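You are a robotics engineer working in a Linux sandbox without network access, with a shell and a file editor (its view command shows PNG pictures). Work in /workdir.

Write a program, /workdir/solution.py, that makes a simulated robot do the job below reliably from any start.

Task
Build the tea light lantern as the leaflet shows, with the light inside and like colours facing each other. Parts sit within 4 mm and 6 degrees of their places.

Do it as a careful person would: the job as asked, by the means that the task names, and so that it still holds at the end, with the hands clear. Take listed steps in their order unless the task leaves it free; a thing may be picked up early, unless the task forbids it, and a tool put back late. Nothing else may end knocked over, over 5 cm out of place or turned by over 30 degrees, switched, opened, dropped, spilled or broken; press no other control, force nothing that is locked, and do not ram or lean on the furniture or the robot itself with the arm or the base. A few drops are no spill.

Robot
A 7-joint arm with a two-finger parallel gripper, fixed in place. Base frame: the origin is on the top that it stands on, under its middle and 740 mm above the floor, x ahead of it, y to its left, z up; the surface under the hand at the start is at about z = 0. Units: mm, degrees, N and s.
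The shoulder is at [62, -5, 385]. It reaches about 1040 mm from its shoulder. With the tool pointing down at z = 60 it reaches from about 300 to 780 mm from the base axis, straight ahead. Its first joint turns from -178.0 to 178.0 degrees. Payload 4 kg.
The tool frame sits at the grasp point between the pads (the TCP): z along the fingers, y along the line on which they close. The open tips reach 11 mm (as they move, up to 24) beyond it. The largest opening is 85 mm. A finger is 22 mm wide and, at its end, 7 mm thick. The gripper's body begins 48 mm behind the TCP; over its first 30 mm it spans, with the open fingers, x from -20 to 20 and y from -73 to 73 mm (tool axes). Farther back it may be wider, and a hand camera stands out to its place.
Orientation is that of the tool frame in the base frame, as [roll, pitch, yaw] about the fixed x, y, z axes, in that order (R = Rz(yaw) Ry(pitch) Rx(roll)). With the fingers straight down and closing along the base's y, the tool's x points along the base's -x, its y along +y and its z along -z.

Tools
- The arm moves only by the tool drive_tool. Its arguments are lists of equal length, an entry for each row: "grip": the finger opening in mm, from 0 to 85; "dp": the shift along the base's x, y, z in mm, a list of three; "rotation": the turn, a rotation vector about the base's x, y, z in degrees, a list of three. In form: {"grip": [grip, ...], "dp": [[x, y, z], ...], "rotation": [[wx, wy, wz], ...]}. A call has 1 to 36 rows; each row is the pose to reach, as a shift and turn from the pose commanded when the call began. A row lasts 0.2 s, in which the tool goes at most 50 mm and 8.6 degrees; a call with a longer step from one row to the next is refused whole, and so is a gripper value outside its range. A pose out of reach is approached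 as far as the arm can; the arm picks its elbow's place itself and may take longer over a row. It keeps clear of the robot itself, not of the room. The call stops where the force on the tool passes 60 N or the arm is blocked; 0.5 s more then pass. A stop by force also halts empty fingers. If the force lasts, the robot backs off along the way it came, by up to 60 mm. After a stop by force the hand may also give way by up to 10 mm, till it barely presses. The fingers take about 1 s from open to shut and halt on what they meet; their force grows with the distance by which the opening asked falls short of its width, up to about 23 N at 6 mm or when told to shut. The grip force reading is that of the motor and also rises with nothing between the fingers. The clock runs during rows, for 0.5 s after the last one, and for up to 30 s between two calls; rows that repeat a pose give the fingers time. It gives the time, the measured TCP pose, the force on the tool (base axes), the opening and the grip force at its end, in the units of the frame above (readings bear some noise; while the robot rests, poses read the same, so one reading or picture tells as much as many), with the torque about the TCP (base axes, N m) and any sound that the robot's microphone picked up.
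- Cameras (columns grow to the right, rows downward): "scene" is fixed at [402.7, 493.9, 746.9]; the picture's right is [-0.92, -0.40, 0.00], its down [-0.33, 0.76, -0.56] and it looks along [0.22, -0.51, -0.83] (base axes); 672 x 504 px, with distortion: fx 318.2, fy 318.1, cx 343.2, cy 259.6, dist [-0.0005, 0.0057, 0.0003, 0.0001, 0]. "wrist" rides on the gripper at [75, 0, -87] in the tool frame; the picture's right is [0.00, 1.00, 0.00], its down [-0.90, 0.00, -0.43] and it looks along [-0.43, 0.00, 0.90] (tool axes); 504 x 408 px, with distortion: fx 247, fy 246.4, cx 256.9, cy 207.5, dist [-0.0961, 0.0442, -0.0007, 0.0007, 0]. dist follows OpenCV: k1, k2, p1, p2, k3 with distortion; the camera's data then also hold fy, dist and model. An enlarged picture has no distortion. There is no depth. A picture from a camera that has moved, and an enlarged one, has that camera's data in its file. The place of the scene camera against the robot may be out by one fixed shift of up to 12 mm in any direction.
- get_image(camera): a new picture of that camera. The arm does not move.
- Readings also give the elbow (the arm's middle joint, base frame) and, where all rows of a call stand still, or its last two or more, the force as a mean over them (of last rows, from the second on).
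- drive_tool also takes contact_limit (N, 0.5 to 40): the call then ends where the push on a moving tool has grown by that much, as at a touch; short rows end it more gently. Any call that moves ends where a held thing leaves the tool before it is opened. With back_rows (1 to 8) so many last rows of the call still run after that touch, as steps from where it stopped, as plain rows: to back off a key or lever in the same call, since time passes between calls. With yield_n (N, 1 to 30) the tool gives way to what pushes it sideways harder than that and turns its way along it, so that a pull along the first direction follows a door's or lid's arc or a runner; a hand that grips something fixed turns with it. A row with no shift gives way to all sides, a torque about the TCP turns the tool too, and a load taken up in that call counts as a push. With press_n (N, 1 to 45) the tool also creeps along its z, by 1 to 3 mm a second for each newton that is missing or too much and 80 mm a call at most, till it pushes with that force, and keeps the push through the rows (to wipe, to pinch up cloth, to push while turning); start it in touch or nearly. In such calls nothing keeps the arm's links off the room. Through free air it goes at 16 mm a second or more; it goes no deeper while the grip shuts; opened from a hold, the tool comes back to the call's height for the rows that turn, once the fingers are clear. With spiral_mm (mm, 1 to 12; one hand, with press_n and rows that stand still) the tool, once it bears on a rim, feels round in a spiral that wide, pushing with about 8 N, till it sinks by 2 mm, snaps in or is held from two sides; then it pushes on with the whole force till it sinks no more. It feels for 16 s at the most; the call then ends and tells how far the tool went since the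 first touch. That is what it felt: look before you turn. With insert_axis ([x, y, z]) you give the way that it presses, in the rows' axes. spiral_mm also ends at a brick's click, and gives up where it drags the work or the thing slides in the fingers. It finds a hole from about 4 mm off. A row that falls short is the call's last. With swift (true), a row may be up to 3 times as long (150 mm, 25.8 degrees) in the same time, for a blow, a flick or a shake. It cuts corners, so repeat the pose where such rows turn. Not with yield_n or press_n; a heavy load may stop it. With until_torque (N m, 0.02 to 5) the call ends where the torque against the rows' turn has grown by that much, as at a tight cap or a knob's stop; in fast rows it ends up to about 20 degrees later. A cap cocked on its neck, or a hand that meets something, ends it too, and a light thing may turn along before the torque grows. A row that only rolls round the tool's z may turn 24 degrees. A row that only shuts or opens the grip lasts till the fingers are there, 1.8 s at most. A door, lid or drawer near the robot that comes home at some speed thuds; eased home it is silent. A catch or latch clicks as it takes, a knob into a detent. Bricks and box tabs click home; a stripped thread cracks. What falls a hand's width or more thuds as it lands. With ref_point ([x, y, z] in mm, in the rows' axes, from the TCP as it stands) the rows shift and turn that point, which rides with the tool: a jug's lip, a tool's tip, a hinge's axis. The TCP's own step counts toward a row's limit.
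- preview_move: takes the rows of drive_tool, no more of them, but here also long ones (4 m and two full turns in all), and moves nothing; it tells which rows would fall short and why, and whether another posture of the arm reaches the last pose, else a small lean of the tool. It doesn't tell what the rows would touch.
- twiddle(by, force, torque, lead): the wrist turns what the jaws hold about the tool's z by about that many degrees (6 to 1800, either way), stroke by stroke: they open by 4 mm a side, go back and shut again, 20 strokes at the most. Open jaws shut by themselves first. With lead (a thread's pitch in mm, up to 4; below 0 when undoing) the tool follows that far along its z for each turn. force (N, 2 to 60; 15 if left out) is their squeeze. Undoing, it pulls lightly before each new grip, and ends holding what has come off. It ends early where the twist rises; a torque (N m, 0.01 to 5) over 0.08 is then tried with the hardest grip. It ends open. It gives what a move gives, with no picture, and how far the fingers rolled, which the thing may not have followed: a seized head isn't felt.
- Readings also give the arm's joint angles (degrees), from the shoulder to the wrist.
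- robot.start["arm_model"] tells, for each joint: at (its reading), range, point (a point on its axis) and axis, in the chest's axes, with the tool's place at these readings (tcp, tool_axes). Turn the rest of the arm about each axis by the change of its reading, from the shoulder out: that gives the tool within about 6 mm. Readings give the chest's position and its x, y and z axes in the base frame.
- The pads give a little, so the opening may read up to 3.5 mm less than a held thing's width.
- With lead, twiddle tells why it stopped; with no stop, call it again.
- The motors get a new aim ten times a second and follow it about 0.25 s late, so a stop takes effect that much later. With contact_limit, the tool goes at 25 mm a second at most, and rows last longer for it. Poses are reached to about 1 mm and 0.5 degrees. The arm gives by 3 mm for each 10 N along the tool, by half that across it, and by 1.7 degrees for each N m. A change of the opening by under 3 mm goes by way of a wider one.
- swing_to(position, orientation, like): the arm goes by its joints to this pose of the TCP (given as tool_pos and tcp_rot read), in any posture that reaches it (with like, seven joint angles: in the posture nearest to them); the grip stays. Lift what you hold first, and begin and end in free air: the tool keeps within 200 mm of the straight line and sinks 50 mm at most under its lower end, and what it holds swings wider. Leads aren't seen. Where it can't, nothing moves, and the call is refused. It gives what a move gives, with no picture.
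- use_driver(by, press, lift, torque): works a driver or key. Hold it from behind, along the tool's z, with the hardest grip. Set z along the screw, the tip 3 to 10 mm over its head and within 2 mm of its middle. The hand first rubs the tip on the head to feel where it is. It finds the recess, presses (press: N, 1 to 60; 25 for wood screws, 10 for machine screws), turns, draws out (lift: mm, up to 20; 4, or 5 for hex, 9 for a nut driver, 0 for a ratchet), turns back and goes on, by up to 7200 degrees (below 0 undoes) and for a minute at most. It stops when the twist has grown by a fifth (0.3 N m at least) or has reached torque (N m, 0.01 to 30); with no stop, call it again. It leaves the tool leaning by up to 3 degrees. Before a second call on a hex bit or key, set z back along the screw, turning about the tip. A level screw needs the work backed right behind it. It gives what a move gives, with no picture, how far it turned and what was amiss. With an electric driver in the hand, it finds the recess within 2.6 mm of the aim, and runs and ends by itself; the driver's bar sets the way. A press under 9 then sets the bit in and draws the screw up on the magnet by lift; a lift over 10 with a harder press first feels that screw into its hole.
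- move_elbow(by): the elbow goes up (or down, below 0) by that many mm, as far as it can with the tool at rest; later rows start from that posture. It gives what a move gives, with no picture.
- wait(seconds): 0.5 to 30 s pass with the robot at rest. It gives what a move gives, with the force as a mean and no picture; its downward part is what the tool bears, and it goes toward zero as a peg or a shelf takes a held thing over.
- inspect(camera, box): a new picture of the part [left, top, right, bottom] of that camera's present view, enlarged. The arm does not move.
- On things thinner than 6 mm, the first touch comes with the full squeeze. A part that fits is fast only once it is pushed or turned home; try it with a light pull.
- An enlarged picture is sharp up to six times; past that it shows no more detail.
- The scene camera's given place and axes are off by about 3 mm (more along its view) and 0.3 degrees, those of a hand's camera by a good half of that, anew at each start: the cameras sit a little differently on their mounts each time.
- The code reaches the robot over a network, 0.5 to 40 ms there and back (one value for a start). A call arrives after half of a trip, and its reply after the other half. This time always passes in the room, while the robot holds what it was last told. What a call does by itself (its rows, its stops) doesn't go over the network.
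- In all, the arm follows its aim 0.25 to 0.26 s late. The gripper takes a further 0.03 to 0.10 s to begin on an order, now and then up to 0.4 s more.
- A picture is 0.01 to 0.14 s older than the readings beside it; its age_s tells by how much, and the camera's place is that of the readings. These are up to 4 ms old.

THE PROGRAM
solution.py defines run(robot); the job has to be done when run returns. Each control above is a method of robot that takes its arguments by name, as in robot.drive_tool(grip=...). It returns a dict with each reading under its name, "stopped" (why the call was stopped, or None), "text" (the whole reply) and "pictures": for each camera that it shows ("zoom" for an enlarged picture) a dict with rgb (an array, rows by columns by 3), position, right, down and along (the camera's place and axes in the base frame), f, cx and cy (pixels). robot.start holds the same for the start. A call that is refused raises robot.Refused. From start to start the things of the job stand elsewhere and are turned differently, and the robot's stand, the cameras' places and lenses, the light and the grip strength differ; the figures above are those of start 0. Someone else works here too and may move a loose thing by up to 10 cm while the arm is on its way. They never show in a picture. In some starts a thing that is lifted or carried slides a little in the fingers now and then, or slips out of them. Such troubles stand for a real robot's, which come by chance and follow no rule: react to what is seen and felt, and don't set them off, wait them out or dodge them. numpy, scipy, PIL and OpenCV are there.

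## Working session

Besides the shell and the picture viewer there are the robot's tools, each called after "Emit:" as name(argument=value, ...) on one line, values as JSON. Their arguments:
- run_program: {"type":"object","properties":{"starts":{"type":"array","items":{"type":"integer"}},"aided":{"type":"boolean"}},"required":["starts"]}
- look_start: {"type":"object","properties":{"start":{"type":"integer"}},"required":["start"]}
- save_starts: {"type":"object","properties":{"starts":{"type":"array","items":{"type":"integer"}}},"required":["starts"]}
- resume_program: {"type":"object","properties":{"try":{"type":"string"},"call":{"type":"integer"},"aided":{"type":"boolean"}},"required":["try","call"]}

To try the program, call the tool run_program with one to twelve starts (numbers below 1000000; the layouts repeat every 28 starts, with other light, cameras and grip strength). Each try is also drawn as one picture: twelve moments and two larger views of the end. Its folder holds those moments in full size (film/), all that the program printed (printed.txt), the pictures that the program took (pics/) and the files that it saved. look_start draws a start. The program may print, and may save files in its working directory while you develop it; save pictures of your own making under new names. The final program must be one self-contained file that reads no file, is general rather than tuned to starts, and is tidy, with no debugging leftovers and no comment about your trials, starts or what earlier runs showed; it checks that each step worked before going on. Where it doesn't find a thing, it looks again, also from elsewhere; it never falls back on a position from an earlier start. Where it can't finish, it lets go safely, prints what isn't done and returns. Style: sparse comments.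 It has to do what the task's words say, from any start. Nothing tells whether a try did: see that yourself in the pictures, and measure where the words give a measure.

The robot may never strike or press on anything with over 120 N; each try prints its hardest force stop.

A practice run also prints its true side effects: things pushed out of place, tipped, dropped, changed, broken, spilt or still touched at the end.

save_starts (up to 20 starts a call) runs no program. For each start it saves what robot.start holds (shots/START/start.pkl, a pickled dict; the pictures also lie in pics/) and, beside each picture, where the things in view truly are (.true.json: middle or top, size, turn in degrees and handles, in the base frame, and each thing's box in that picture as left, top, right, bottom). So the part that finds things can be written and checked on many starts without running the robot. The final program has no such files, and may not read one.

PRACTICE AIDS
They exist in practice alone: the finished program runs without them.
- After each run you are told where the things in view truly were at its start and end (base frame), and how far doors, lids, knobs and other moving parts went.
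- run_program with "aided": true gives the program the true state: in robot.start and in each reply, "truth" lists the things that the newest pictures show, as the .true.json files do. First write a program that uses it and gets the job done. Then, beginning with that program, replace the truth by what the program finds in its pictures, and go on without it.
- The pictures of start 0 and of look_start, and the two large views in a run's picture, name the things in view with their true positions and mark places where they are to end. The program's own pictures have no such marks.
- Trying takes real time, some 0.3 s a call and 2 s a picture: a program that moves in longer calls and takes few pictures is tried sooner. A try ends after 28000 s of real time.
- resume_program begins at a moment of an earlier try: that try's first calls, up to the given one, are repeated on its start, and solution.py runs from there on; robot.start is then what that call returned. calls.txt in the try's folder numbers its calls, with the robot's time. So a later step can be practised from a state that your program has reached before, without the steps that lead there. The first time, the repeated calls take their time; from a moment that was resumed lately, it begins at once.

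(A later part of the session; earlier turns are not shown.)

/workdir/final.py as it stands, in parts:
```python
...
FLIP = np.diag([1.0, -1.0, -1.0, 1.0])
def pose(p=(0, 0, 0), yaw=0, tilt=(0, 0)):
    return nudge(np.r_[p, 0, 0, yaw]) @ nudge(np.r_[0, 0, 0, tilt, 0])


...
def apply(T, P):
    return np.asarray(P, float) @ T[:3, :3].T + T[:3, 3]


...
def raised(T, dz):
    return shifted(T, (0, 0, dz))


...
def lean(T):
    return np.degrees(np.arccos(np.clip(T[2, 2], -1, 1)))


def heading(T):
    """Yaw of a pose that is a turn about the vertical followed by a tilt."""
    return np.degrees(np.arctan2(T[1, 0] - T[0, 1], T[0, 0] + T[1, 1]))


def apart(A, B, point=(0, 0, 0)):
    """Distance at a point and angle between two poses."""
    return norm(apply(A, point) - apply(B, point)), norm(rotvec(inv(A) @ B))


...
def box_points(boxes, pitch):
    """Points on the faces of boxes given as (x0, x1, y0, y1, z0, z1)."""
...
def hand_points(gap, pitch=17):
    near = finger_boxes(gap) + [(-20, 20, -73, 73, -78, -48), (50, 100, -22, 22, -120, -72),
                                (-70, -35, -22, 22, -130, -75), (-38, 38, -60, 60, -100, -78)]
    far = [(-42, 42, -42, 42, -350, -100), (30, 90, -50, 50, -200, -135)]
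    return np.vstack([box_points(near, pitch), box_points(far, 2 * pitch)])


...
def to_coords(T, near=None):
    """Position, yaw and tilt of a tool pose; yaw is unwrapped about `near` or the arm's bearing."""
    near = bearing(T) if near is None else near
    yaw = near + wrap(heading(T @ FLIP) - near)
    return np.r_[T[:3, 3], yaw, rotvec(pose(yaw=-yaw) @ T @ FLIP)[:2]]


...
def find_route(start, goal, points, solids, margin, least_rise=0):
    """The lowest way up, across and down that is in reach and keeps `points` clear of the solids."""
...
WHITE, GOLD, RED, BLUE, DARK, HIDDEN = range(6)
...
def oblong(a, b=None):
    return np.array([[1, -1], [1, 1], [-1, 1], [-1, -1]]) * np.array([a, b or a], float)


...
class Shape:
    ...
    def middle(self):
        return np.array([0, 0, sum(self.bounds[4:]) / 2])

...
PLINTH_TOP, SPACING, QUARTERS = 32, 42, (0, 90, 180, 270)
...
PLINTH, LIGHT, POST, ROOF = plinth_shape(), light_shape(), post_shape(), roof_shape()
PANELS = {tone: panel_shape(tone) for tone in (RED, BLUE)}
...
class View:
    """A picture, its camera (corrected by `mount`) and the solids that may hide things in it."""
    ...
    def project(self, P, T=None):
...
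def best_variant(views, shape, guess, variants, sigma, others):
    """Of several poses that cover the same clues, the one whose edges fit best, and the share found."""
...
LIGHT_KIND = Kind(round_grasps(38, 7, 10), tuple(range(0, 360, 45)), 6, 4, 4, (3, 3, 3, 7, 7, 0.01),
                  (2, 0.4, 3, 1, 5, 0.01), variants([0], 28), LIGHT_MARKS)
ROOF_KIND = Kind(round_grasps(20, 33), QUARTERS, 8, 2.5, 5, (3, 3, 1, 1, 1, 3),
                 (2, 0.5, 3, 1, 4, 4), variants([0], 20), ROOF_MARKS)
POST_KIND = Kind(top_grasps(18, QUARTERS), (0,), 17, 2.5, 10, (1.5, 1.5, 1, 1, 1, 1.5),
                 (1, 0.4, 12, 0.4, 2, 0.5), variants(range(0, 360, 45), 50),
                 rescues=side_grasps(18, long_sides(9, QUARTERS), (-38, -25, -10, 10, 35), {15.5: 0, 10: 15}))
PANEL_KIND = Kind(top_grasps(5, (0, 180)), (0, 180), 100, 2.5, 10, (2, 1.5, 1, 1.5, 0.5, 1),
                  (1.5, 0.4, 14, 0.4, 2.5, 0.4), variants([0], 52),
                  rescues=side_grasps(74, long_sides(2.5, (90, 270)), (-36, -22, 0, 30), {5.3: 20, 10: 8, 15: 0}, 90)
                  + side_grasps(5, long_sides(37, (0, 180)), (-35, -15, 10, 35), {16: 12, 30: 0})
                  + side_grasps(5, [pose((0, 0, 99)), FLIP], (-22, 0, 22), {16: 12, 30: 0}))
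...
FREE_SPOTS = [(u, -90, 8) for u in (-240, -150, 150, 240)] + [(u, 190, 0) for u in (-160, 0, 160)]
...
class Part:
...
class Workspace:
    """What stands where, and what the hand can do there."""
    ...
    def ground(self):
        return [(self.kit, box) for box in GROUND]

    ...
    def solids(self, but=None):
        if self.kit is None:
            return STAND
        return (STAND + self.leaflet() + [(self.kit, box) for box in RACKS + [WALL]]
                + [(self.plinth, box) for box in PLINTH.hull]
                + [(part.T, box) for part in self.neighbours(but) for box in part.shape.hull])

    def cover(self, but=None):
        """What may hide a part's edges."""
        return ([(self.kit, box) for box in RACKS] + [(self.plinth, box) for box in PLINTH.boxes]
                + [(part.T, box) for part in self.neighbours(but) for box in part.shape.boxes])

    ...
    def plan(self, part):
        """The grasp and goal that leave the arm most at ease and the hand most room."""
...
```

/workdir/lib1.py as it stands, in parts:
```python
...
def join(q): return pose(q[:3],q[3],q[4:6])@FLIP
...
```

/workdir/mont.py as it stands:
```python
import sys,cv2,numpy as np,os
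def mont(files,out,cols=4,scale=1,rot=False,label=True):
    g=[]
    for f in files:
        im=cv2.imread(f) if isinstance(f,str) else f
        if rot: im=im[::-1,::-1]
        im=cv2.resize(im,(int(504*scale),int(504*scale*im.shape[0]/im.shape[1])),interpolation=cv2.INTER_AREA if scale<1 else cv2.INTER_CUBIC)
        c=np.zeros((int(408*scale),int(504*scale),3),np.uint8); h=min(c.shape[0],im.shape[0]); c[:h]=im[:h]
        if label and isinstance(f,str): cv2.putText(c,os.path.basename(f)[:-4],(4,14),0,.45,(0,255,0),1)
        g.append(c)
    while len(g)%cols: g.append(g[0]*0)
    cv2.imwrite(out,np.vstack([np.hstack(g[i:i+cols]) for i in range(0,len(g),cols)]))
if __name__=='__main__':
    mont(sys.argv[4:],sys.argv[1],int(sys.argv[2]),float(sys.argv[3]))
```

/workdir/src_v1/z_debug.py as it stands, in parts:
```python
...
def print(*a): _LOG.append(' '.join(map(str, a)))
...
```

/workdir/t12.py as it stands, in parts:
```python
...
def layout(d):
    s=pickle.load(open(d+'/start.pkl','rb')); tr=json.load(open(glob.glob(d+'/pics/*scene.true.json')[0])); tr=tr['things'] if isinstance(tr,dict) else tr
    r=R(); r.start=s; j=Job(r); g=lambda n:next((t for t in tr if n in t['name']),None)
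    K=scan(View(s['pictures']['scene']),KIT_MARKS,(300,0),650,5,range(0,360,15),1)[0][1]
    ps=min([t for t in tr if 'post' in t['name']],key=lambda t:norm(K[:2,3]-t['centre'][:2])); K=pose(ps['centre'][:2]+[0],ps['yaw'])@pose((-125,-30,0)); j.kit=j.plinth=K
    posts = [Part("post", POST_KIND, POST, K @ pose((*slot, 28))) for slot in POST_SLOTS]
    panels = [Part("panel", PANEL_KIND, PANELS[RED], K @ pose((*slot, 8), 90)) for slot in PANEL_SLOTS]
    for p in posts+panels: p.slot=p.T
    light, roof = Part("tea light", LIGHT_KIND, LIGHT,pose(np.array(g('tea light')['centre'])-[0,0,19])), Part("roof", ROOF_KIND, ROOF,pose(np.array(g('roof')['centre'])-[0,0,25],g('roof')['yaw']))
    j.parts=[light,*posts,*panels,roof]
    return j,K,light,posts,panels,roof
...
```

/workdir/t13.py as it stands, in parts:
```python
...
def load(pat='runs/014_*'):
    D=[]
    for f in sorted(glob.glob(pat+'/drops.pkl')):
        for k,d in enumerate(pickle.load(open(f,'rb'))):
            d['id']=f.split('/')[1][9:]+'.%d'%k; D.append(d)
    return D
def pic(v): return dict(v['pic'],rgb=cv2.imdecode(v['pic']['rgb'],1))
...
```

```bash
cd /workdir; cat t13.py; echo ----; cat t18.py; echo ----; cat dev.py; ls runs | tail -30
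```

```text
from dev import *
def load(pat='runs/014_*'):
    D=[]
    for f in sorted(glob.glob(pat+'/drops.pkl')):
        for k,d in enumerate(pickle.load(open(f,'rb'))):
            d['id']=f.split('/')[1][9:]+'.%d'%k; D.append(d)
    return D
def pic(v): return dict(v['pic'],rgb=cv2.imdecode(v['pic']['rgb'],1))
if __name__=='__main__':
    ims=[]
    for d in load():
        z=[v for v in d['views'] if v['tag']=='zoom']
        if z:
            im=pic(z[0])['rgb'][:,:,::-1].copy(); cv2.putText(im,d['id']+' '+d['name'],(4,30),0,1,(0,255,0),2); ims.append(im)
    mont(ims[:20],'v/a.png',5,.62); mont(ims[20:],'v/b.png',5,.62)
----
from t16 import *
S=pickle.load(open('v/skin.pkl','rb'))
def variants(sh):
    if sh is POST: return [pose((0,0,50),y,(f,0))@pose((0,0,-50)) for y in range(0,360,45) for f in (0,180)]
    if sh in PANELS.values(): return [pose((0,0,z),0,(f,0))@pose((0,0,-z)) for z,f in ((0,0),(52,180))]
    return [np.eye(4)]
def resolve(V,sh,T,cover):
    fits=[]
    for v in variants(sh):
        G=T@v; piv=G@pose(sh.skin[:,:3].mean(0))
        sig=np.array([6,6,6,10,10,10 if sh is not LIGHT else .01])
        d,e,f,w=refine(V,sh,G,piv,sig,np.zeros(6),cover,(5,4,3,2,1.5,1,.5,.3))
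        X=piv@nudge(d)@inv(piv)@G; pen=min(0,2+clearance(apply(X,box_points(sh.boxes,8)),cover+[(np.eye(4),GROUND[0])])); fits.append((float((e-0.2)*w+3*pen),e,f,w,X))
    return sorted(fits,key=lambda f:-f[0])
ims=[]
for d in load():
    if d['id'] not in S or len(sys.argv)>1 and sys.argv[1] not in d['name']: continue
    T0,T,ex=S[d['id']]; sh,cover,alike=world(d,[(SH[n],X) for n,X in ex]); t=d['truth']; V=views(d,('zoom',)); t0=time.time()
    F=resolve(V,sh,T,cover); T=F[0][4]
    print(d['id'],d['name'],np.array(F[0][:4]),apply(T,sh.middle())-t['centre'],'tilt %.1f'%lean(T),t['tilt'],'%.1fs'%(time.time()-t0),[(round(f[0],1),round(apart(f[4],T)[1])) for f in F[1:5]])
    ims.append(overlay(V[0],sh,T,1,cover,d['id']))
mont(ims[:20],'v/a.png',5,.62); 
if ims[20:]: mont(ims[20:],'v/b.png',5,.62)
----
import pickle,sys,time,os,glob
for f in ('a_base','b_arm','b_shapes','c_vision','d_find'):
    if os.path.exists(f'/workdir/src/{f}.py'): exec(compile(open(f'/workdir/src/{f}.py').read(),f'src/{f}.py','exec'))
from mont import mont
np.set_printoptions(precision=2,suppress=True,linewidth=220)
def recs(run): return pickle.load(open(f'/workdir/runs/{run}/rec.pkl','rb'))
def hand(r): return [(r['T'],b) for b in finger_boxes(r['gap'])+[(-20,10,-45,45,-90,-52)]]
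def overlay(view,shape,T,k=2,others=(),text='',crop=False):
    im=cv2.resize(view.lens['rgb'][:,:,::-1],None,fx=k,fy=k,interpolation=cv2.INTER_CUBIC)
    im=(255*(im/255.)**.7).astype(np.uint8)
    rows,out,ol=view.edges(shape,T,others)
    uv=(view.project(apply(T,rows[:,:3]))+.5)*k-.5
    for p,o in zip(uv,ol): cv2.circle(im,tuple((p*16).astype(int)),20,(0,255,0) if o else (255,255,0),-1,cv2.LINE_AA,4)
    cv2.putText(im,text,(4,24),0,.7,(255,255,255),2)
    return im
def d6(A,B):
    D=inv(A)@B; return np.r_[D[:3,3],rotvec(D)]
def calib(R):
    V=[View(r['pic'],screens=hand(r)) for r in R if r['tag']=='plinth']; K=R[0]['K']
    sig=np.array([5,5,1.5,.15,.15,2, 2,2,2,.3,.3,.3])
    d,e,f=refine(V,PLINTH,K,K,sig,np.zeros(12),reaches=(4,3,2,1,.5,.3,.3))
    return V,K@nudge(d[:6]),d[6:],e,f
008_start15
008_start17
008_start27
008_start8
008_start9
009_start1
009_start9
010_start1
010_start27
010_start8
010_start9
011_start9
012_start0
012_start1
012_start8
012_start9
013_start1
013_start10
013_start11
013_start2
013_start3
013_start4
013_start5
013_start6
014_start12
014_start13
014_start14
014_start15
014_start16
014_start17
```

```bash
cd /workdir; cat t16.py; python - <<'EOF'
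import pickle
S=pickle.load(open('v/skin.pkl','rb')); print(len(S), list(S)[:50])
EOF
```

```text
from t13 import *
GROUND = [(-900, 900, -600, 600, -50, 0), (-320, 320, -165, 115, -50, 8)]
RACKS = [(110, 299, 15, 45, 0, 28), (-285, -115, -9, 79, 0, 30)]
LEAFLET = pose((0, -192, 0), 0, (31, 0)), (-330, 330, -60, 0, 0, 315)
SH={'tea light':LIGHT,'post':POST,'roof':ROOF,'red panel':PANELS[RED],'blue panel':PANELS[BLUE]}
def world(d,extra):
    parts=[(SH[n],T) for n,T in d['parts']]+extra; sh=SH[d['name']]
    cover=[(d['kit'],b) for b in RACKS]+[(d['plinth'],b) for b in PLINTH.boxes]+[(T,b) for s,T in parts for b in s.boxes]
    alike=[(d['kit']@LEAFLET[0],LEAFLET[1])]+[(d['plinth'],RING)]*(sh.tone==GOLD)+[(T,b) for s,T in parts if s.tone==sh.tone for b in s.hull]
    return sh,cover,alike
def views(d,tag): return [View(pic(v),d['mount'],v['screens']) for v in d['views'] if v['tag'] in tag]
if __name__=='__main__':
    out={}; extra={}
    for d in load():
        if not d['truth']: continue
        ex=extra.setdefault(d['id'].split('.')[0],[])
        sh,cover,alike=world(d,ex); t=d['truth']; t0=time.time()
        g=[(d['kit'],b) for b in GROUND]
        T0,g0=match_skin(views(d,('near',)),sh,np.array(t['centre'])+(60,-50,0),200,alike); t1=time.time()
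        V=views(d,('zoom',))
        T,g1=match_skin(V,sh,np.array(t['centre']),80,alike)
        print(d['id'],d['name'],'wide %.2f'%g0,apply(T0,sh.middle())-t['centre'],'%.0f'%lean(T0),'close %.2f'%g1,apply(T,sh.middle())-t['centre'],'%.0f'%lean(T),'true tilt',t['tilt'],'%.1f %.1f s'%(t1-t0,time.time()-t1))
        out[d['id']]=(T0,T,list(ex)); ex.append((sh,T))
    pickle.dump({k:(a,b,[([n for n in SH if SH[n] is s][0],T) for s,T in e]) for k,(a,b,e) in out.items()},open('v/skin.pkl','wb'))
35 ['12.0', '12.1', '12.2', '12.3', '12.4', '12.5', '12.6', '12.7', '12.8', '13.0', '13.1', '13.2', '13.3', '14.0', '14.1', '14.2', '14.3', '14.4', '14.5', '14.6', '14.7', '15.0', '15.1', '15.2', '15.4', '15.5', '16.0', '16.1', '16.2', '17.0', '17.1', '17.2', '17.3', '17.4', '17.5']
```

```bash
cd /workdir; cat > t20.py <<'EOF'
# poses of the forced drops -> v/poses.pkl
from t13 import *
import final as F
S=pickle.load(open('v/skin.pkl','rb'))
SH={'tea light':(F.LIGHT,F.LIGHT_KIND),'post':(F.POST,F.POST_KIND),'roof':(F.ROOF,F.ROOF_KIND),'red panel':(F.PANELS[RED],F.PANEL_KIND),'blue panel':(F.PANELS[BLUE],F.PANEL_KIND)}
out=[]
for d in load():
    if d['id'] not in S: continue
    w=F.Workspace(); w.kit,w.plinth=d['kit'],d['plinth']
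    w.parts=[F.Part(n,SH[n][1],SH[n][0],T) for n,T in d['parts']]
    T0,T,ex=S[d['id']]; n=d['name']; p=F.Part(n,SH[n][1],SH[n][0]); w.parts.append(p)
    w2=[F.Part(m,SH[m][1],SH[m][0],X) for m,X in ex]; w.parts+=w2
    V=[F.View(pic(v),d['mount'],v['screens']) for v in d['views'] if v['tag']=='zoom']
    sigma = np.array([6, 6, 6, 10, 10, 0.01 if p.kind is F.LIGHT_KIND else 10])
    T,found=F.best_variant(V,p.shape,T,p.kind.variants,sigma,w.cover(p)+w.ground())
    print(d['id'],n,'%.2f'%found,apply(T,p.shape.middle())-d['truth']['centre'],'%.1f'%lean(T),d['truth']['tilt'],flush=True)
    out.append(dict(id=d['id'],name=n,T=T,kit=d['kit'],plinth=d['plinth'],parts=d['parts'],old=d['old']))
pickle.dump(out,open('v/poses.pkl','wb'))
EOF
python t20.py
```

```text
12.0 tea light 0.91 [ 0.16 -0.19 -0.79] 0.4 0
12.1 post 0.90 [-0.17 -0.44  0.42] 92.6 92
12.2 post 0.81 [ 0.61 -0.9   0.23] 90.4 90
12.3 post 0.28 [-11.58 -10.52 -40.26] 0.4 0
12.4 red panel 0.76 [ 0.43 -0.55  0.1 ] 106.9 107
12.5 red panel 0.72 [ 0.31 -0.49 -0.04] 96.5 97
12.6 blue panel 0.84 [ 0.36 -0.79  0.4 ] 70.4 70
12.7 blue panel 0.85 [0.61 0.01 0.49] 72.8 72
12.8 roof 0.99 [ 0.01 -0.24  0.54] 0.4 0
13.0 tea light 0.91 [ 0.4   0.37 -0.48] 12.4 12
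13.1 red panel 0.65 [ 0.16  0.36 -0.52] 0.4 0
13.2 blue panel 0.86 [ 0.43 -0.31 -0.38] 91.4 89
13.3 roof 0.00 [-22.93 109.49 161.34] 117.5 145
14.0 tea light 0.96 [-0.32 -0.53 -0.11] 0.1 0
14.1 post 0.91 [-0.24 -0.77 -0.87] 0.1 0
14.2 post 0.89 [-0.74 -0.61  0.63] 90.1 90
14.3 red panel 0.76 [-0.3  -0.78  0.68] 88.8 90
14.4 red panel 0.61 [ 3.93  1.47 -0.41] 90.3 90
14.5 blue panel 0.85 [-0.48  0.36 -0.34] 0.8 0
14.6 blue panel 0.86 [-1.09 -0.53  0.71] 88.1 87
14.7 roof 0.99 [-0.52 -0.11 -0.26] 0.3 0
15.0 tea light 0.20 [-69.61  42.88  72.57] 135.4 0
15.1 red panel 0.79 [ 0.53 -0.93  0.32] 90.1 90
15.2 red panel 0.71 [ 0.65 -1.14  0.73] 106.5 106
15.4 blue panel 0.79 [ 0.86 -0.05 -0.19] 93.0 90
15.5 roof 1.00 [ 0.12 -0.39 -0.9 ] 17.0 17
16.0 tea light 0.34 [ 71.96 -49.64 141.69] 51.8 0
16.1 red panel 0.74 [-0.15  0.56  0.52] 89.5 89
16.2 blue panel 0.94 [-0.36 -0.11  1.43] 43.0 43
17.0 tea light 0.93 [ 0.11 -0.36 -0.19] 11.0 11
17.1 red panel 0.67 [ 0.24 -0.61 -1.34] 56.7 52
17.2 red panel 0.88 [-0.17 -0.32  0.52] 37.7 37
17.3 blue panel 0.77 [0.07 0.11 0.85] 96.6 93
17.4 blue panel 0.84 [ 0.22 -0.54 -0.03] 85.2 87
17.5 roof 0.98 [-0.18  0.21  0.6 ] 0.9 0
```

```bash
cd /workdir; sed -i 's/^LEAFLET = /RING = block(25,32,38)\nLEAFLET = /' t16.py; python t16.py; python t20.py | awk '$3<0.6 || $4<0.6'
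```

```text
12.0 tea light wide 0.02 [106.86 -52.71 -24.06] 67 close 0.08 [-1.92 -0.96 -5.43] 11 true tilt 0 1.6 0.8 s
12.1 post wide 0.12 [-24.08  -2.96 -13.73] 85 close 0.16 [-17.81  -1.13  -2.16] 91 true tilt 92 2.7 1.9 s
12.2 post wide 0.05 [-0.96 -2.15 -1.69] 92 close 0.14 [ 1.93 -0.48 -3.09] 89 true tilt 90 2.9 1.9 s
12.3 post wide 0.03 [-12.93  -7.59  -3.8 ] 167 close 0.03 [ -3.81  -7.52 -42.1 ] 8 true tilt 0 2.7 2.1 s
12.4 red panel wide 0.26 [-0.37 -0.81 -6.8 ] 105 close 0.28 [-0.7  -2.14 -8.71] 94 true tilt 107 2.4 1.8 s
12.5 red panel wide 0.24 [ -6.06  -1.37 -39.98] 92 close 0.26 [ -3.24  -2.75 -22.69] 95 true tilt 97 3.2 2.0 s
12.6 blue panel wide 0.26 [-0.05 -0.89 -5.56] 77 close 0.28 [-1.79 -1.06 -9.16] 77 true tilt 70 2.2 1.6 s
12.7 blue panel wide 0.00 [-5.06  4.44  6.48] 160 close 0.01 [-3.3  -1.19 -0.23] 126 true tilt 72 2.8 2.1 s
12.8 roof wide 0.33 [-0.43 -0.18 -9.14] 3 close 0.51 [ 0.04 -1.   -0.71] 1 true tilt 0 1.6 1.4 s
13.0 tea light wide 0.04 [-0.71 -2.08 -6.59] 9 close 0.10 [-0.48 -1.64 -1.21] 10 true tilt 12 1.5 1.0 s
13.1 red panel wide 0.06 [-0.28 -0.55 -0.8 ] 0 close 0.07 [ 0.23  1.99 -2.47] 6 true tilt 0 3.4 2.7 s
13.2 blue panel wide 0.26 [ -2.86  -0.01 -11.17] 97 close 0.27 [ -3.41  -1.31 -11.47] 100 true tilt 89 3.2 2.4 s
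13.3 roof wide 0.00 [-110.15  122.43   41.73] 57 close 0.00 [-17.81 102.25 165.96] 63 true tilt 145 1.9 1.3 s
14.0 tea light wide 0.07 [127.69 -90.64 -10.17] 90 close 0.10 [ 1.69 -2.58 -3.9 ] 14 true tilt 0 1.4 1.0 s
14.1 post wide 0.05 [-2.05 -1.34 -3.77] 1 close 0.06 [-0.96 -0.83 -1.93] 2 true tilt 0 3.1 2.0 s
14.2 post wide 0.10 [-16.19 -10.41  -2.54] 88 close 0.15 [-0.39  0.51  4.98] 76 true tilt 90 2.6 2.0 s
14.3 red panel wide 0.28 [-0.47 -0.63  0.19] 91 close 0.29 [-1.4  -0.44  1.77] 91 true tilt 90 3.0 2.0 s
14.4 red panel wide 0.06 [-2.22  0.17 -2.14] 91 close 0.08 [ 1.45 -0.31 -2.2 ] 87 true tilt 90 2.6 2.4 s
14.5 blue panel wide 0.04 [-6.3   1.82 11.41] 86 close 0.05 [-0.51 -3.93  1.96] 3 true tilt 0 3.2 2.4 s
14.6 blue panel wide 0.23 [-0.28 -1.68 -7.9 ] 89 close 0.24 [-0.08 -1.77 -4.42] 91 true tilt 87 2.8 1.9 s
14.7 roof wide 0.45 [-0.35  0.04 -4.44] 3 close 0.57 [-0.95  0.61  0.09] 2 true tilt 0 1.4 1.3 s
15.0 tea light wide 0.00 [228.02  11.66 -31.06] 121 close 0.00 [-73.01  44.07  66.66] 137 true tilt 0 1.3 1.0 s
15.1 red panel wide 0.06 [-0.57 -0.65 -4.  ] 90 close 0.08 [ 0.51 -0.98  0.81] 93 true tilt 90 3.6 2.1 s
15.2 red panel wide 0.26 [-0.87 -0.86 -8.9 ] 98 close 0.28 [ 0.34  0.51 -5.36] 98 true tilt 106 3.6 2.6 s
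15.4 blue panel wide 0.29 [-2.09 -0.18 -9.31] 98 close 0.29 [-1.31 -1.06 -8.74] 97 true tilt 90 2.4 1.9 s
15.5 roof wide 0.59 [-0.35 -0.11 -7.13] 15 close 0.68 [ 0.26  0.36 -1.99] 12 true tilt 17 1.9 1.4 s
16.0 tea light wide 0.00 [232.09  67.89 107.62] 99 close 0.00 [ 61.7  -54.98 150.17] 142 true tilt 0 1.1 0.9 s
16.1 red panel wide 0.16 [ -4.84   1.82 -19.9 ] 92 close 0.19 [-2.26  0.21 -5.79] 96 true tilt 89 3.3 2.1 s
16.2 blue panel wide 0.20 [-1.54 -1.75 -9.15] 45 close 0.24 [-0.56 -1.28 -3.28] 45 true tilt 43 2.9 2.8 s
17.0 tea light wide 0.07 [-2.72 -2.05 -6.78] 12 close 0.12 [-2.47 -0.88 -2.15] 14 true tilt 11 1.4 0.8 s
17.1 red panel wide 0.08 [-0.92 -0.34 -1.88] 51 close 0.10 [ 0.27 -0.66 -1.53] 56 true tilt 52 3.0 2.5 s
17.2 red panel wide 0.20 [-1.34 -1.59 -9.25] 38 close 0.22 [-0.49 -0.03 -0.59] 38 true tilt 37 3.4 2.6 s
17.3 blue panel wide 0.11 [-2.4  -1.05 -6.44] 96 close 0.13 [-3.95 -1.9  -8.07] 104 true tilt 93 3.3 2.8 s
17.4 blue panel wide 0.02 [  8.86 -13.94  11.62] 173 close 0.03 [-2.45 -2.19 -2.9 ] 74 true tilt 87 3.1 2.6 s
17.5 roof wide 0.11 [ -1.13  -0.4  -19.36] 18 close 0.20 [ 0.43 -0.17 -2.4 ] 6 true tilt 0 2.4 1.5 s
12.3 post 0.28 [-11.58 -10.52 -40.26] 0.4 0
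13.3 roof 0.00 [-22.93 109.49 161.34] 117.5 145
15.0 tea light 0.20 [-69.61  42.88  72.57] 135.4 0
16.0 tea light 0.34 [ 71.96 -49.64 141.69] 51.8 0
```

```bash
cd /workdir; cat > t21.py <<'EOF'
# offline rescue planning on the forced drops
import pickle,time,sys
from final import *
np.set_printoptions(precision=0,suppress=True,linewidth=220)
SH={'tea light':(LIGHT,LIGHT_KIND),'post':(POST,POST_KIND),'roof':(ROOF,ROOF_KIND),'red panel':(PANELS[RED],PANEL_KIND),'blue panel':(PANELS[BLUE],PANEL_KIND)}
def seats(x, y, *turns): return [pose(yaw=turn) @ pose((x, y, PLINTH_TOP)) for turn in turns]
SEATS={'tea light':seats(0,0,0),'post':seats(-42,-42,*QUARTERS),'red panel':seats(0,-42,0,180),'blue panel':seats(0,-42,90,270),'roof':[pose((0,0,124))]}
def desc(K,T,sh):
    X=inv(K)@T; return '%s z%s y%s'%(apply(X,sh.middle()),np.round(X[:3,2]*10),np.round(X[:3,1]*10))
def rescue(w,p,verbose=True):
    o=[]
    for step in range(4):
        t0=time.time(); pl=w.plan(p); dt=time.time()-t0
        if pl.grasp is None: o.append('NONE'); break
        g=pl.grasp; G=p.T@g.T; H=pl.goal@g.T
        pts=np.vstack([hand_points(g.opening),apply(inv(g.T),box_points([np.array(p.shape.bounds)-(0,0,0,0,12,0)],15))])
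        rt=None
        for m in (12,8,4):
            rt=find_route(to_coords(raised(G,45)),to_coords(raised(H,pl.entry+28)),pts,w.solids(p)+w.ground(),m)
            if rt is not None: break
        kind='std' if g in p.kind.grasps else 'w%d%s'%(g.width,'s'*g.shallow)
        seated=min(apart(pl.goal,s.goal)[0]+apart(pl.goal,s.goal)[1] for s in w.seats(p,p.seat))<1
        o.append('[%.0f %s at%s lean %.0f>%.0f %s e%d %s %.1fs]'%(pl.cost,kind,g.T[:3,3],lean(G@FLIP),lean(H@FLIP),'SEAT' if seated else desc(w.kit,pl.goal,p.shape),pl.entry,'NOROUTE' if rt is None else 'm%d'%m,dt))
        p.T=pl.goal
        if seated or pl.entry>50 and p.kind is PANEL_KIND: break
    return o
if __name__=='__main__':
  for k,d in enumerate(pickle.load(open('v/poses.pkl','rb'))):
    if k%2!=int(sys.argv[1]) or d['id'] in ('12.3','13.3','15.0','16.0'): continue
    w=Workspace(); w.kit,w.plinth=d['kit'],d['plinth']; n=d['name']
    w.parts=[Part(m,SH[m][1],SH[m][0],T) for m,T in d['parts']]
    p=Part(n,SH[n][1],SH[n][0],d['T'],d['old'] if 'p' in n else None); w.parts.append(p)
    free=[s for s in SEATS[n] if all(norm((w.plinth@s)[:3,3]-q.T[:3,3])>8 for q in w.parts if q is not p)]
    p.seat=free[0]
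    print(d['id'],n,'K',w.kit[:2,3],'%.0f'%heading(w.kit),desc(w.kit,p.T,p.shape),'\n    '+'\n    '.join(rescue(w,p)),flush=True)
EOF
export OMP_NUM_THREADS=1 OPENBLAS_NUM_THREADS=1; (timeout 550 python t21.py 0 > /tmp/a.txt 2>&1 & timeout 550 python t21.py 1 > /tmp/b.txt 2>&1; wait); cat /tmp/a.txt /tmp/b.txt
```

```text
12.0 tea light K [550.  85.] -0 [149.  71.  26.] z[ 0.  0. 10.] y[-6. -8.  0.] 
    [28 std at[ 2. -2. 30.] lean 25>25 SEAT e6 m12 16.6s]
12.2 post K [550.  85.] -0 [118.  -0.  17.] z[-10.   1.  -0.] y[ 1. 10. -0.] 
    [203 w18 at[25.  0. 84.] lean 15>75 [-42. -42.  74.] z[ 0.  0. 10.] y[-10.   0.   0.] e17 m12 1.1s]
    [2 std at[ 0.  0. 79.] lean 0>0 SEAT e17 m12 0.1s]
12.4 red panel K [550.  85.] -0 [-81. -84.  25.] z[-4. -9. -3.] y[  1.   3. -10.] 
    [255 w74s at[ -0. -14.  43.] lean 32>15 [160. 190.   3.] z[-8.  6.  0.] y[ -0.   0. -10.] e0 m12 7.7s]
    [147 w74s at[ -0. -15.  84.] lean 30>60 [  0. -42. 127.] z[-0.  0. 10.] y[-0. 10. -0.] e55 m12 8.8s]
12.6 blue panel K [550.  85.] -0 [-127.   36.   48.] z[9. 1. 3.] y[ 3.  0. -9.] 
    [131 w74 at[-0. -4. 93.] lean 40>30 [ 42.   0. 112.] z[-0.  0. 10.] y[10.  0.  0.] e70 m12 0.5s]
12.8 roof K [550.  85.] -0 [-178.  -78.   33.] z[-0. -0. 10.] y[10. -2.  0.] 
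    [3 std at[-0.  0. 57.] lean 5>5 SEAT e8 m12 0.4s]
13.1 red panel K [500. 235.] -0 [-123.   36.   79.] z[-0. -0. 10.] y[10. -2.  0.] 
    [1 std at[ 0.  0. 79.] lean 0>0 SEAT e100 m12 0.1s]
14.1 post K [499. 265.] 180 [122.  -2.  66.] z[-0.  0. 10.] y[-7.  7. -0.] 
    [1 std at[ 0.  0. 79.] lean 0>0 SEAT e17 m12 0.1s]
14.3 red panel K [499. 265.] 180 [ -2. 177.   4.] z[-8. -6.  0.] y[  1.  -1. -10.] 
    [342 w74s at[ -0. -14.  79.] lean 15>75 [ -0. -42. 127.] z[ 0. -0. 10.] y[ -0. -10.  -0.] e55 m12 8.6s]
14.5 blue panel K [499. 265.] 180 [-175.   35.   58.] z[ 0.  0. 10.] y[10.  0. -0.] 
    [3 std at[ 0.  0. 79.] lean 1>0 SEAT e100 m12 0.1s]
14.7 roof K [499. 265.] 180 [-247.  -95.   33.] z[-0. -0. 10.] y[10.  1.  0.] 
    [9 std at[-1.  1. 58.] lean 15>15 SEAT e8 m12 0.2s]
15.1 red panel K [450. 184.] -0 [-113.   -7.   44.] z[-7. -7. -0.] y[-7.  7. -3.] 
    [539 w5 at[33.  0. 69.] lean 21>15 [160. 190.  37.] z[-9.  4.  0.] y[4. 9. 0.] e0 m12 10.9s]
    [51 std at[ 0.  0. 79.] lean 65>25 SEAT e100 m12 0.5s]
15.4 blue panel K [450. 184.] -0 [-208.   29.   33.] z[10. -2. -1.] y[ 1.  1. 10.] 
    [312 w74s at[ 0. 15. 18.] lean 33>30 [160. 190.   3.] z[-9.  4.  0.] y[ 0. -0. 10.] e0 m12 8.6s]
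    [176 w74s at[ 0. 15. 74.] lean 45>45 [-275.   34.   58.] z[ 0. -0. 10.] y[10. -0. -0.] e22 m12 5.4s]
    [33 std at[ 0.  0. 79.] lean 10>10 SEAT e100 m12 0.4s]
16.2 blue panel K [550. 135.] -0 [ 4. -1. 70.] z[-7.  1.  7.] y[ 7. -1.  7.] 
    [154 w5 at[  4.  -0. 109.] lean 45>15 SEAT e100 m12 4.6s]
17.1 red panel K [600.  85.] -0 [  7.  41. 155.] z[8. 1. 5.] y[  1. -10.  -0.] 
    [224 w5 at[ 9. -0. 94.] lean 12>45 [160. 190.  37.] z[-8.  6.  0.] y[6. 8. 0.] e0 m12 0.6s]
    [46 std at[ 0.  0. 79.] lean 65>25 SEAT e100 m12 0.3s]
17.3 blue panel K [600.  85.] -0 [-102.   29.   38.] z[10.  1. -1.] y[ -1.  -1. -10.] 
    [288 w74s at[ -0. -14.  27.] lean 9>15 [ -0. 190.   3.] z[-8.  5.  0.] y[ -0.   0. -10.] e0 m12 3.8s]
    [246 w74s at[ -0. -15.  48.] lean 30>30 [160. 190.   3.] z[-8.  6.  0.] y[ -0.   0. -10.] e0 m12 7.9s]
    [246 w74s at[ -0. -15.  48.] lean 30>30 [160. 190.   3.] z[-8.  6.  0.] y[ -0.   0. -10.] e0 m12 6.3s]
    [246 w74s at[ -0. -15.  48.] lean 30>30 [160. 190.   3.] z[-8.  6.  0.] y[ -0.   0. -10.] e0 m12 5.7s]
17.5 roof K [600.  85.] -0 [  5.   0. 150.] z[-0.  0. 10.] y[-10.   0.  -0.] 
    [0 std at[ 0.  0. 57.] lean 1>0 SEAT e8 m12 0.3s]
12.1 post K [550.  85.] -0 [-62.  33.  41.] z[-10.  -1.  -0.] y[-0.  0. 10.] 
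    [228 w18 at[ 0. 18. 60.] lean 3>0 [160. 190.   9.] z[-8.  6.  0.] y[ 0. -0. 10.] e0 m12 1.9s]
    [104 w18 at[ 0. 20. 78.] lean 30>60 SEAT e17 m12 1.8s]
12.5 red panel K [550.  85.] -0 [-31. -17.  48.] z[ 3. -9. -1.] y[ 1. -1. 10.] 
    [258 w74s at[ 0. 15. 22.] lean 23>30 [ -0. 190.   3.] z[-9.  5.  0.] y[ 0. -0. 10.] e0 m12 12.6s]
    [158 w74s at[ 0. 14. 79.] lean 15>75 [  0. -42. 127.] z[-0.  0. 10.] y[-0. 10. -0.] e55 m12 7.6s]
12.7 blue panel K [550.  85.] -0 [-151.   23.   46.] z[10.  0.  3.] y[  3.  -0. -10.] 
    [137 w74 at[-0. -4. 93.] lean 43>30 [ 42.   0. 112.] z[-0.  0. 10.] y[10.  0.  0.] e70 m12 0.9s]
13.0 tea light K [500. 235.] -0 [ 14. -37.  54.] z[ 1. -2. 10.] y[ 3. -9. -2.] 
    [5 std at[ 0.  0. 29.] lean 12>0 SEAT e6 m12 3.8s]
13.2 blue panel K [500. 235.] -0 [-114.   18.   39.] z[10.  0. -0.] y[ 0.  1. 10.] 
    [272 w74s at[ 0. 14. 57.] lean 14>15 [  0. 190.   3.] z[-10.   3.   0.] y[ 0. -0. 10.] e0 m12 8.9s]
    [183 w74s at[ 0. 15. 74.] lean 45>45 [-275.   35.   58.] z[ 0. -0. 10.] y[10. -0. -0.] e22 m12 6.3s]
    [3 std at[ 0.  0. 79.] lean 0>0 SEAT e100 m12 0.1s]
14.0 tea light K [499. 265.] 180 [-49. -97.  27.] z[-0.  0. 10.] y[-3.  9. -0.] 
    [5 std at[ 0.  0. 29.] lean 0>0 SEAT e6 m12 4.4s]
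14.2 post K [499. 265.] 180 [177.  90.  18.] z[ 8.  6. -0.] y[ 6. -8.  0.] 
    [234 w18 at[20.  0. 64.] lean 15>15 [-160.  190.    9.] z[4. 9. 0.] y[ 9. -4.  0.] e0 m12 0.6s]
    [131 w18 at[18.  0. 97.] lean 45>45 SEAT e17 m12 2.2s]
14.4 red panel K [499. 265.] 180 [-126.   -5.   66.] z[10.  0. -0.] y[-0. 10. -0.] 
    [143 w5 at[-33.   0.  81.] lean 15>75 [-124.   34.   58.] z[ 0.  0. 10.] y[10.  0. -0.] e22 m12 0.4s]
    [34 std at[ 0.  0. 79.] lean 25>25 SEAT e100 m12 1.4s]
14.6 blue panel K [499. 265.] 180 [104.  78.  24.] z[9. 4. 0.] y[  1.  -2. -10.] 
    [256 w74s at[ -0. -15.  88.] lean 35>30 [-160.  190.    3.] z[4. 9. 0.] y[  0.   0. -10.] e0 m12 5.1s]
    [254 w74s at[ -0. -14.  57.] lean 15>15 [-160.  190.    3.] z[4. 9. 0.] y[  0.   0. -10.] e0 m12 6.2s]
    [254 w74s at[ -0. -14.  57.] lean 15>15 [-160.  190.    3.] z[4. 9. 0.] y[  0.   0. -10.] e0 m12 6.4s]
    [254 w74s at[ -0. -14.  57.] lean 15>15 [-160.  190.    3.] z[4. 9. 0.] y[  0.   0. -10.] e0 m12 6.7s]
15.2 red panel K [450. 184.] -0 [-56. 108.  20.] z[ 3.  9. -3.] y[ -1.  -3. -10.] 
    [189 w74 at[-0. -9. 79.] lean 32>75 [  1. -41. 127.] z[-0. -0. 10.] y[  0. -10.  -0.] e55 m12 2.4s]
15.5 roof K [450. 184.] -0 [-139.  -75.   41.] z[ 0. -3. 10.] y[-10.  -1.  -0.] 
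    [7 std at[-1. -1. 57.] lean 25>10 SEAT e8 m12 0.2s]
16.1 red panel K [550. 135.] -0 [-89.   2.  34.] z[ 8. -6.  0.] y[ -0.  -1. -10.] 
    [579 w74s at[ -0. -14.  27.] lean 16>15 [  0. 190.   3.] z[-9.  4.  0.] y[ -0.   0. -10.] e0 m12 14.2s]
    [156 w74s at[ -0. -15.  84.] lean 30>60 [  0. -42. 126.] z[ 0.  0. 10.] y[-0. 10. -0.] e55 m12 8.5s]
17.0 tea light K [600.  85.] -0 [-13. -40.  54.] z[-0. -2. 10.] y[ 3. -9. -2.] 
    [5 std at[ 0.  0. 29.] lean 11>0 SEAT e6 m12 3.7s]
17.2 red panel K [600.  85.] -0 [-146.   38.   70.] z[-6.  0.  8.] y[8. 0. 6.] 
    [146 w74 at[ 0. 10. 74.] lean 7>45 [ -1. -41. 126.] z[-0.  0. 10.] y[ 0. 10. -0.] e55 m12 7.4s]
17.4 blue panel K [600.  85.] -0 [-107.   -0.   43.] z[-10.   0.   1.] y[ -1.  -1. -10.] 
    [261 w74s at[ -0. -14.  79.] lean 11>15 [160. 190.   3.] z[-8.  6.  0.] y[ -0.   0. -10.] e0 m12 3.6s]
    [164 w74s at[ -0. -15.  74.] lean 45>45 [-276.   35.   58.] z[-0. -0. 10.] y[-10.   0.  -0.] e22 m12 3.8s]
    [7 std at[ 0.  0. 79.] lean 5>5 SEAT e100 m12 0.1s]
```

```bash
cd /workdir; cat > t22.py <<'EOF'
from t12 import *
from mont import mont
ims=[]
for n in (0,2,5,8,9,12,17,18,20):
    d='/workdir/shots/%d'%n
    j,K,*_=layout(d); s=pickle.load(open(d+'/start.pkl','rb')); v=View(s['pictures']['scene'])
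    im=s['pictures']['scene']['rgb'][:,:,::-1].copy()
    for p in FREE_SPOTS:
        uv=v.project(apply(K,np.c_[oblong(60)+p[:2],[p[2]]*4])); cv2.polylines(im,[uv.astype(np.int32)],True,(0,255,0),1)
    cv2.putText(im,str(n),(4,24),0,.8,(0,255,0),2); ims.append(im)
mont(ims,'v/a.png',3,.85)
EOF
python t22.py
```

```text
(no output)
```

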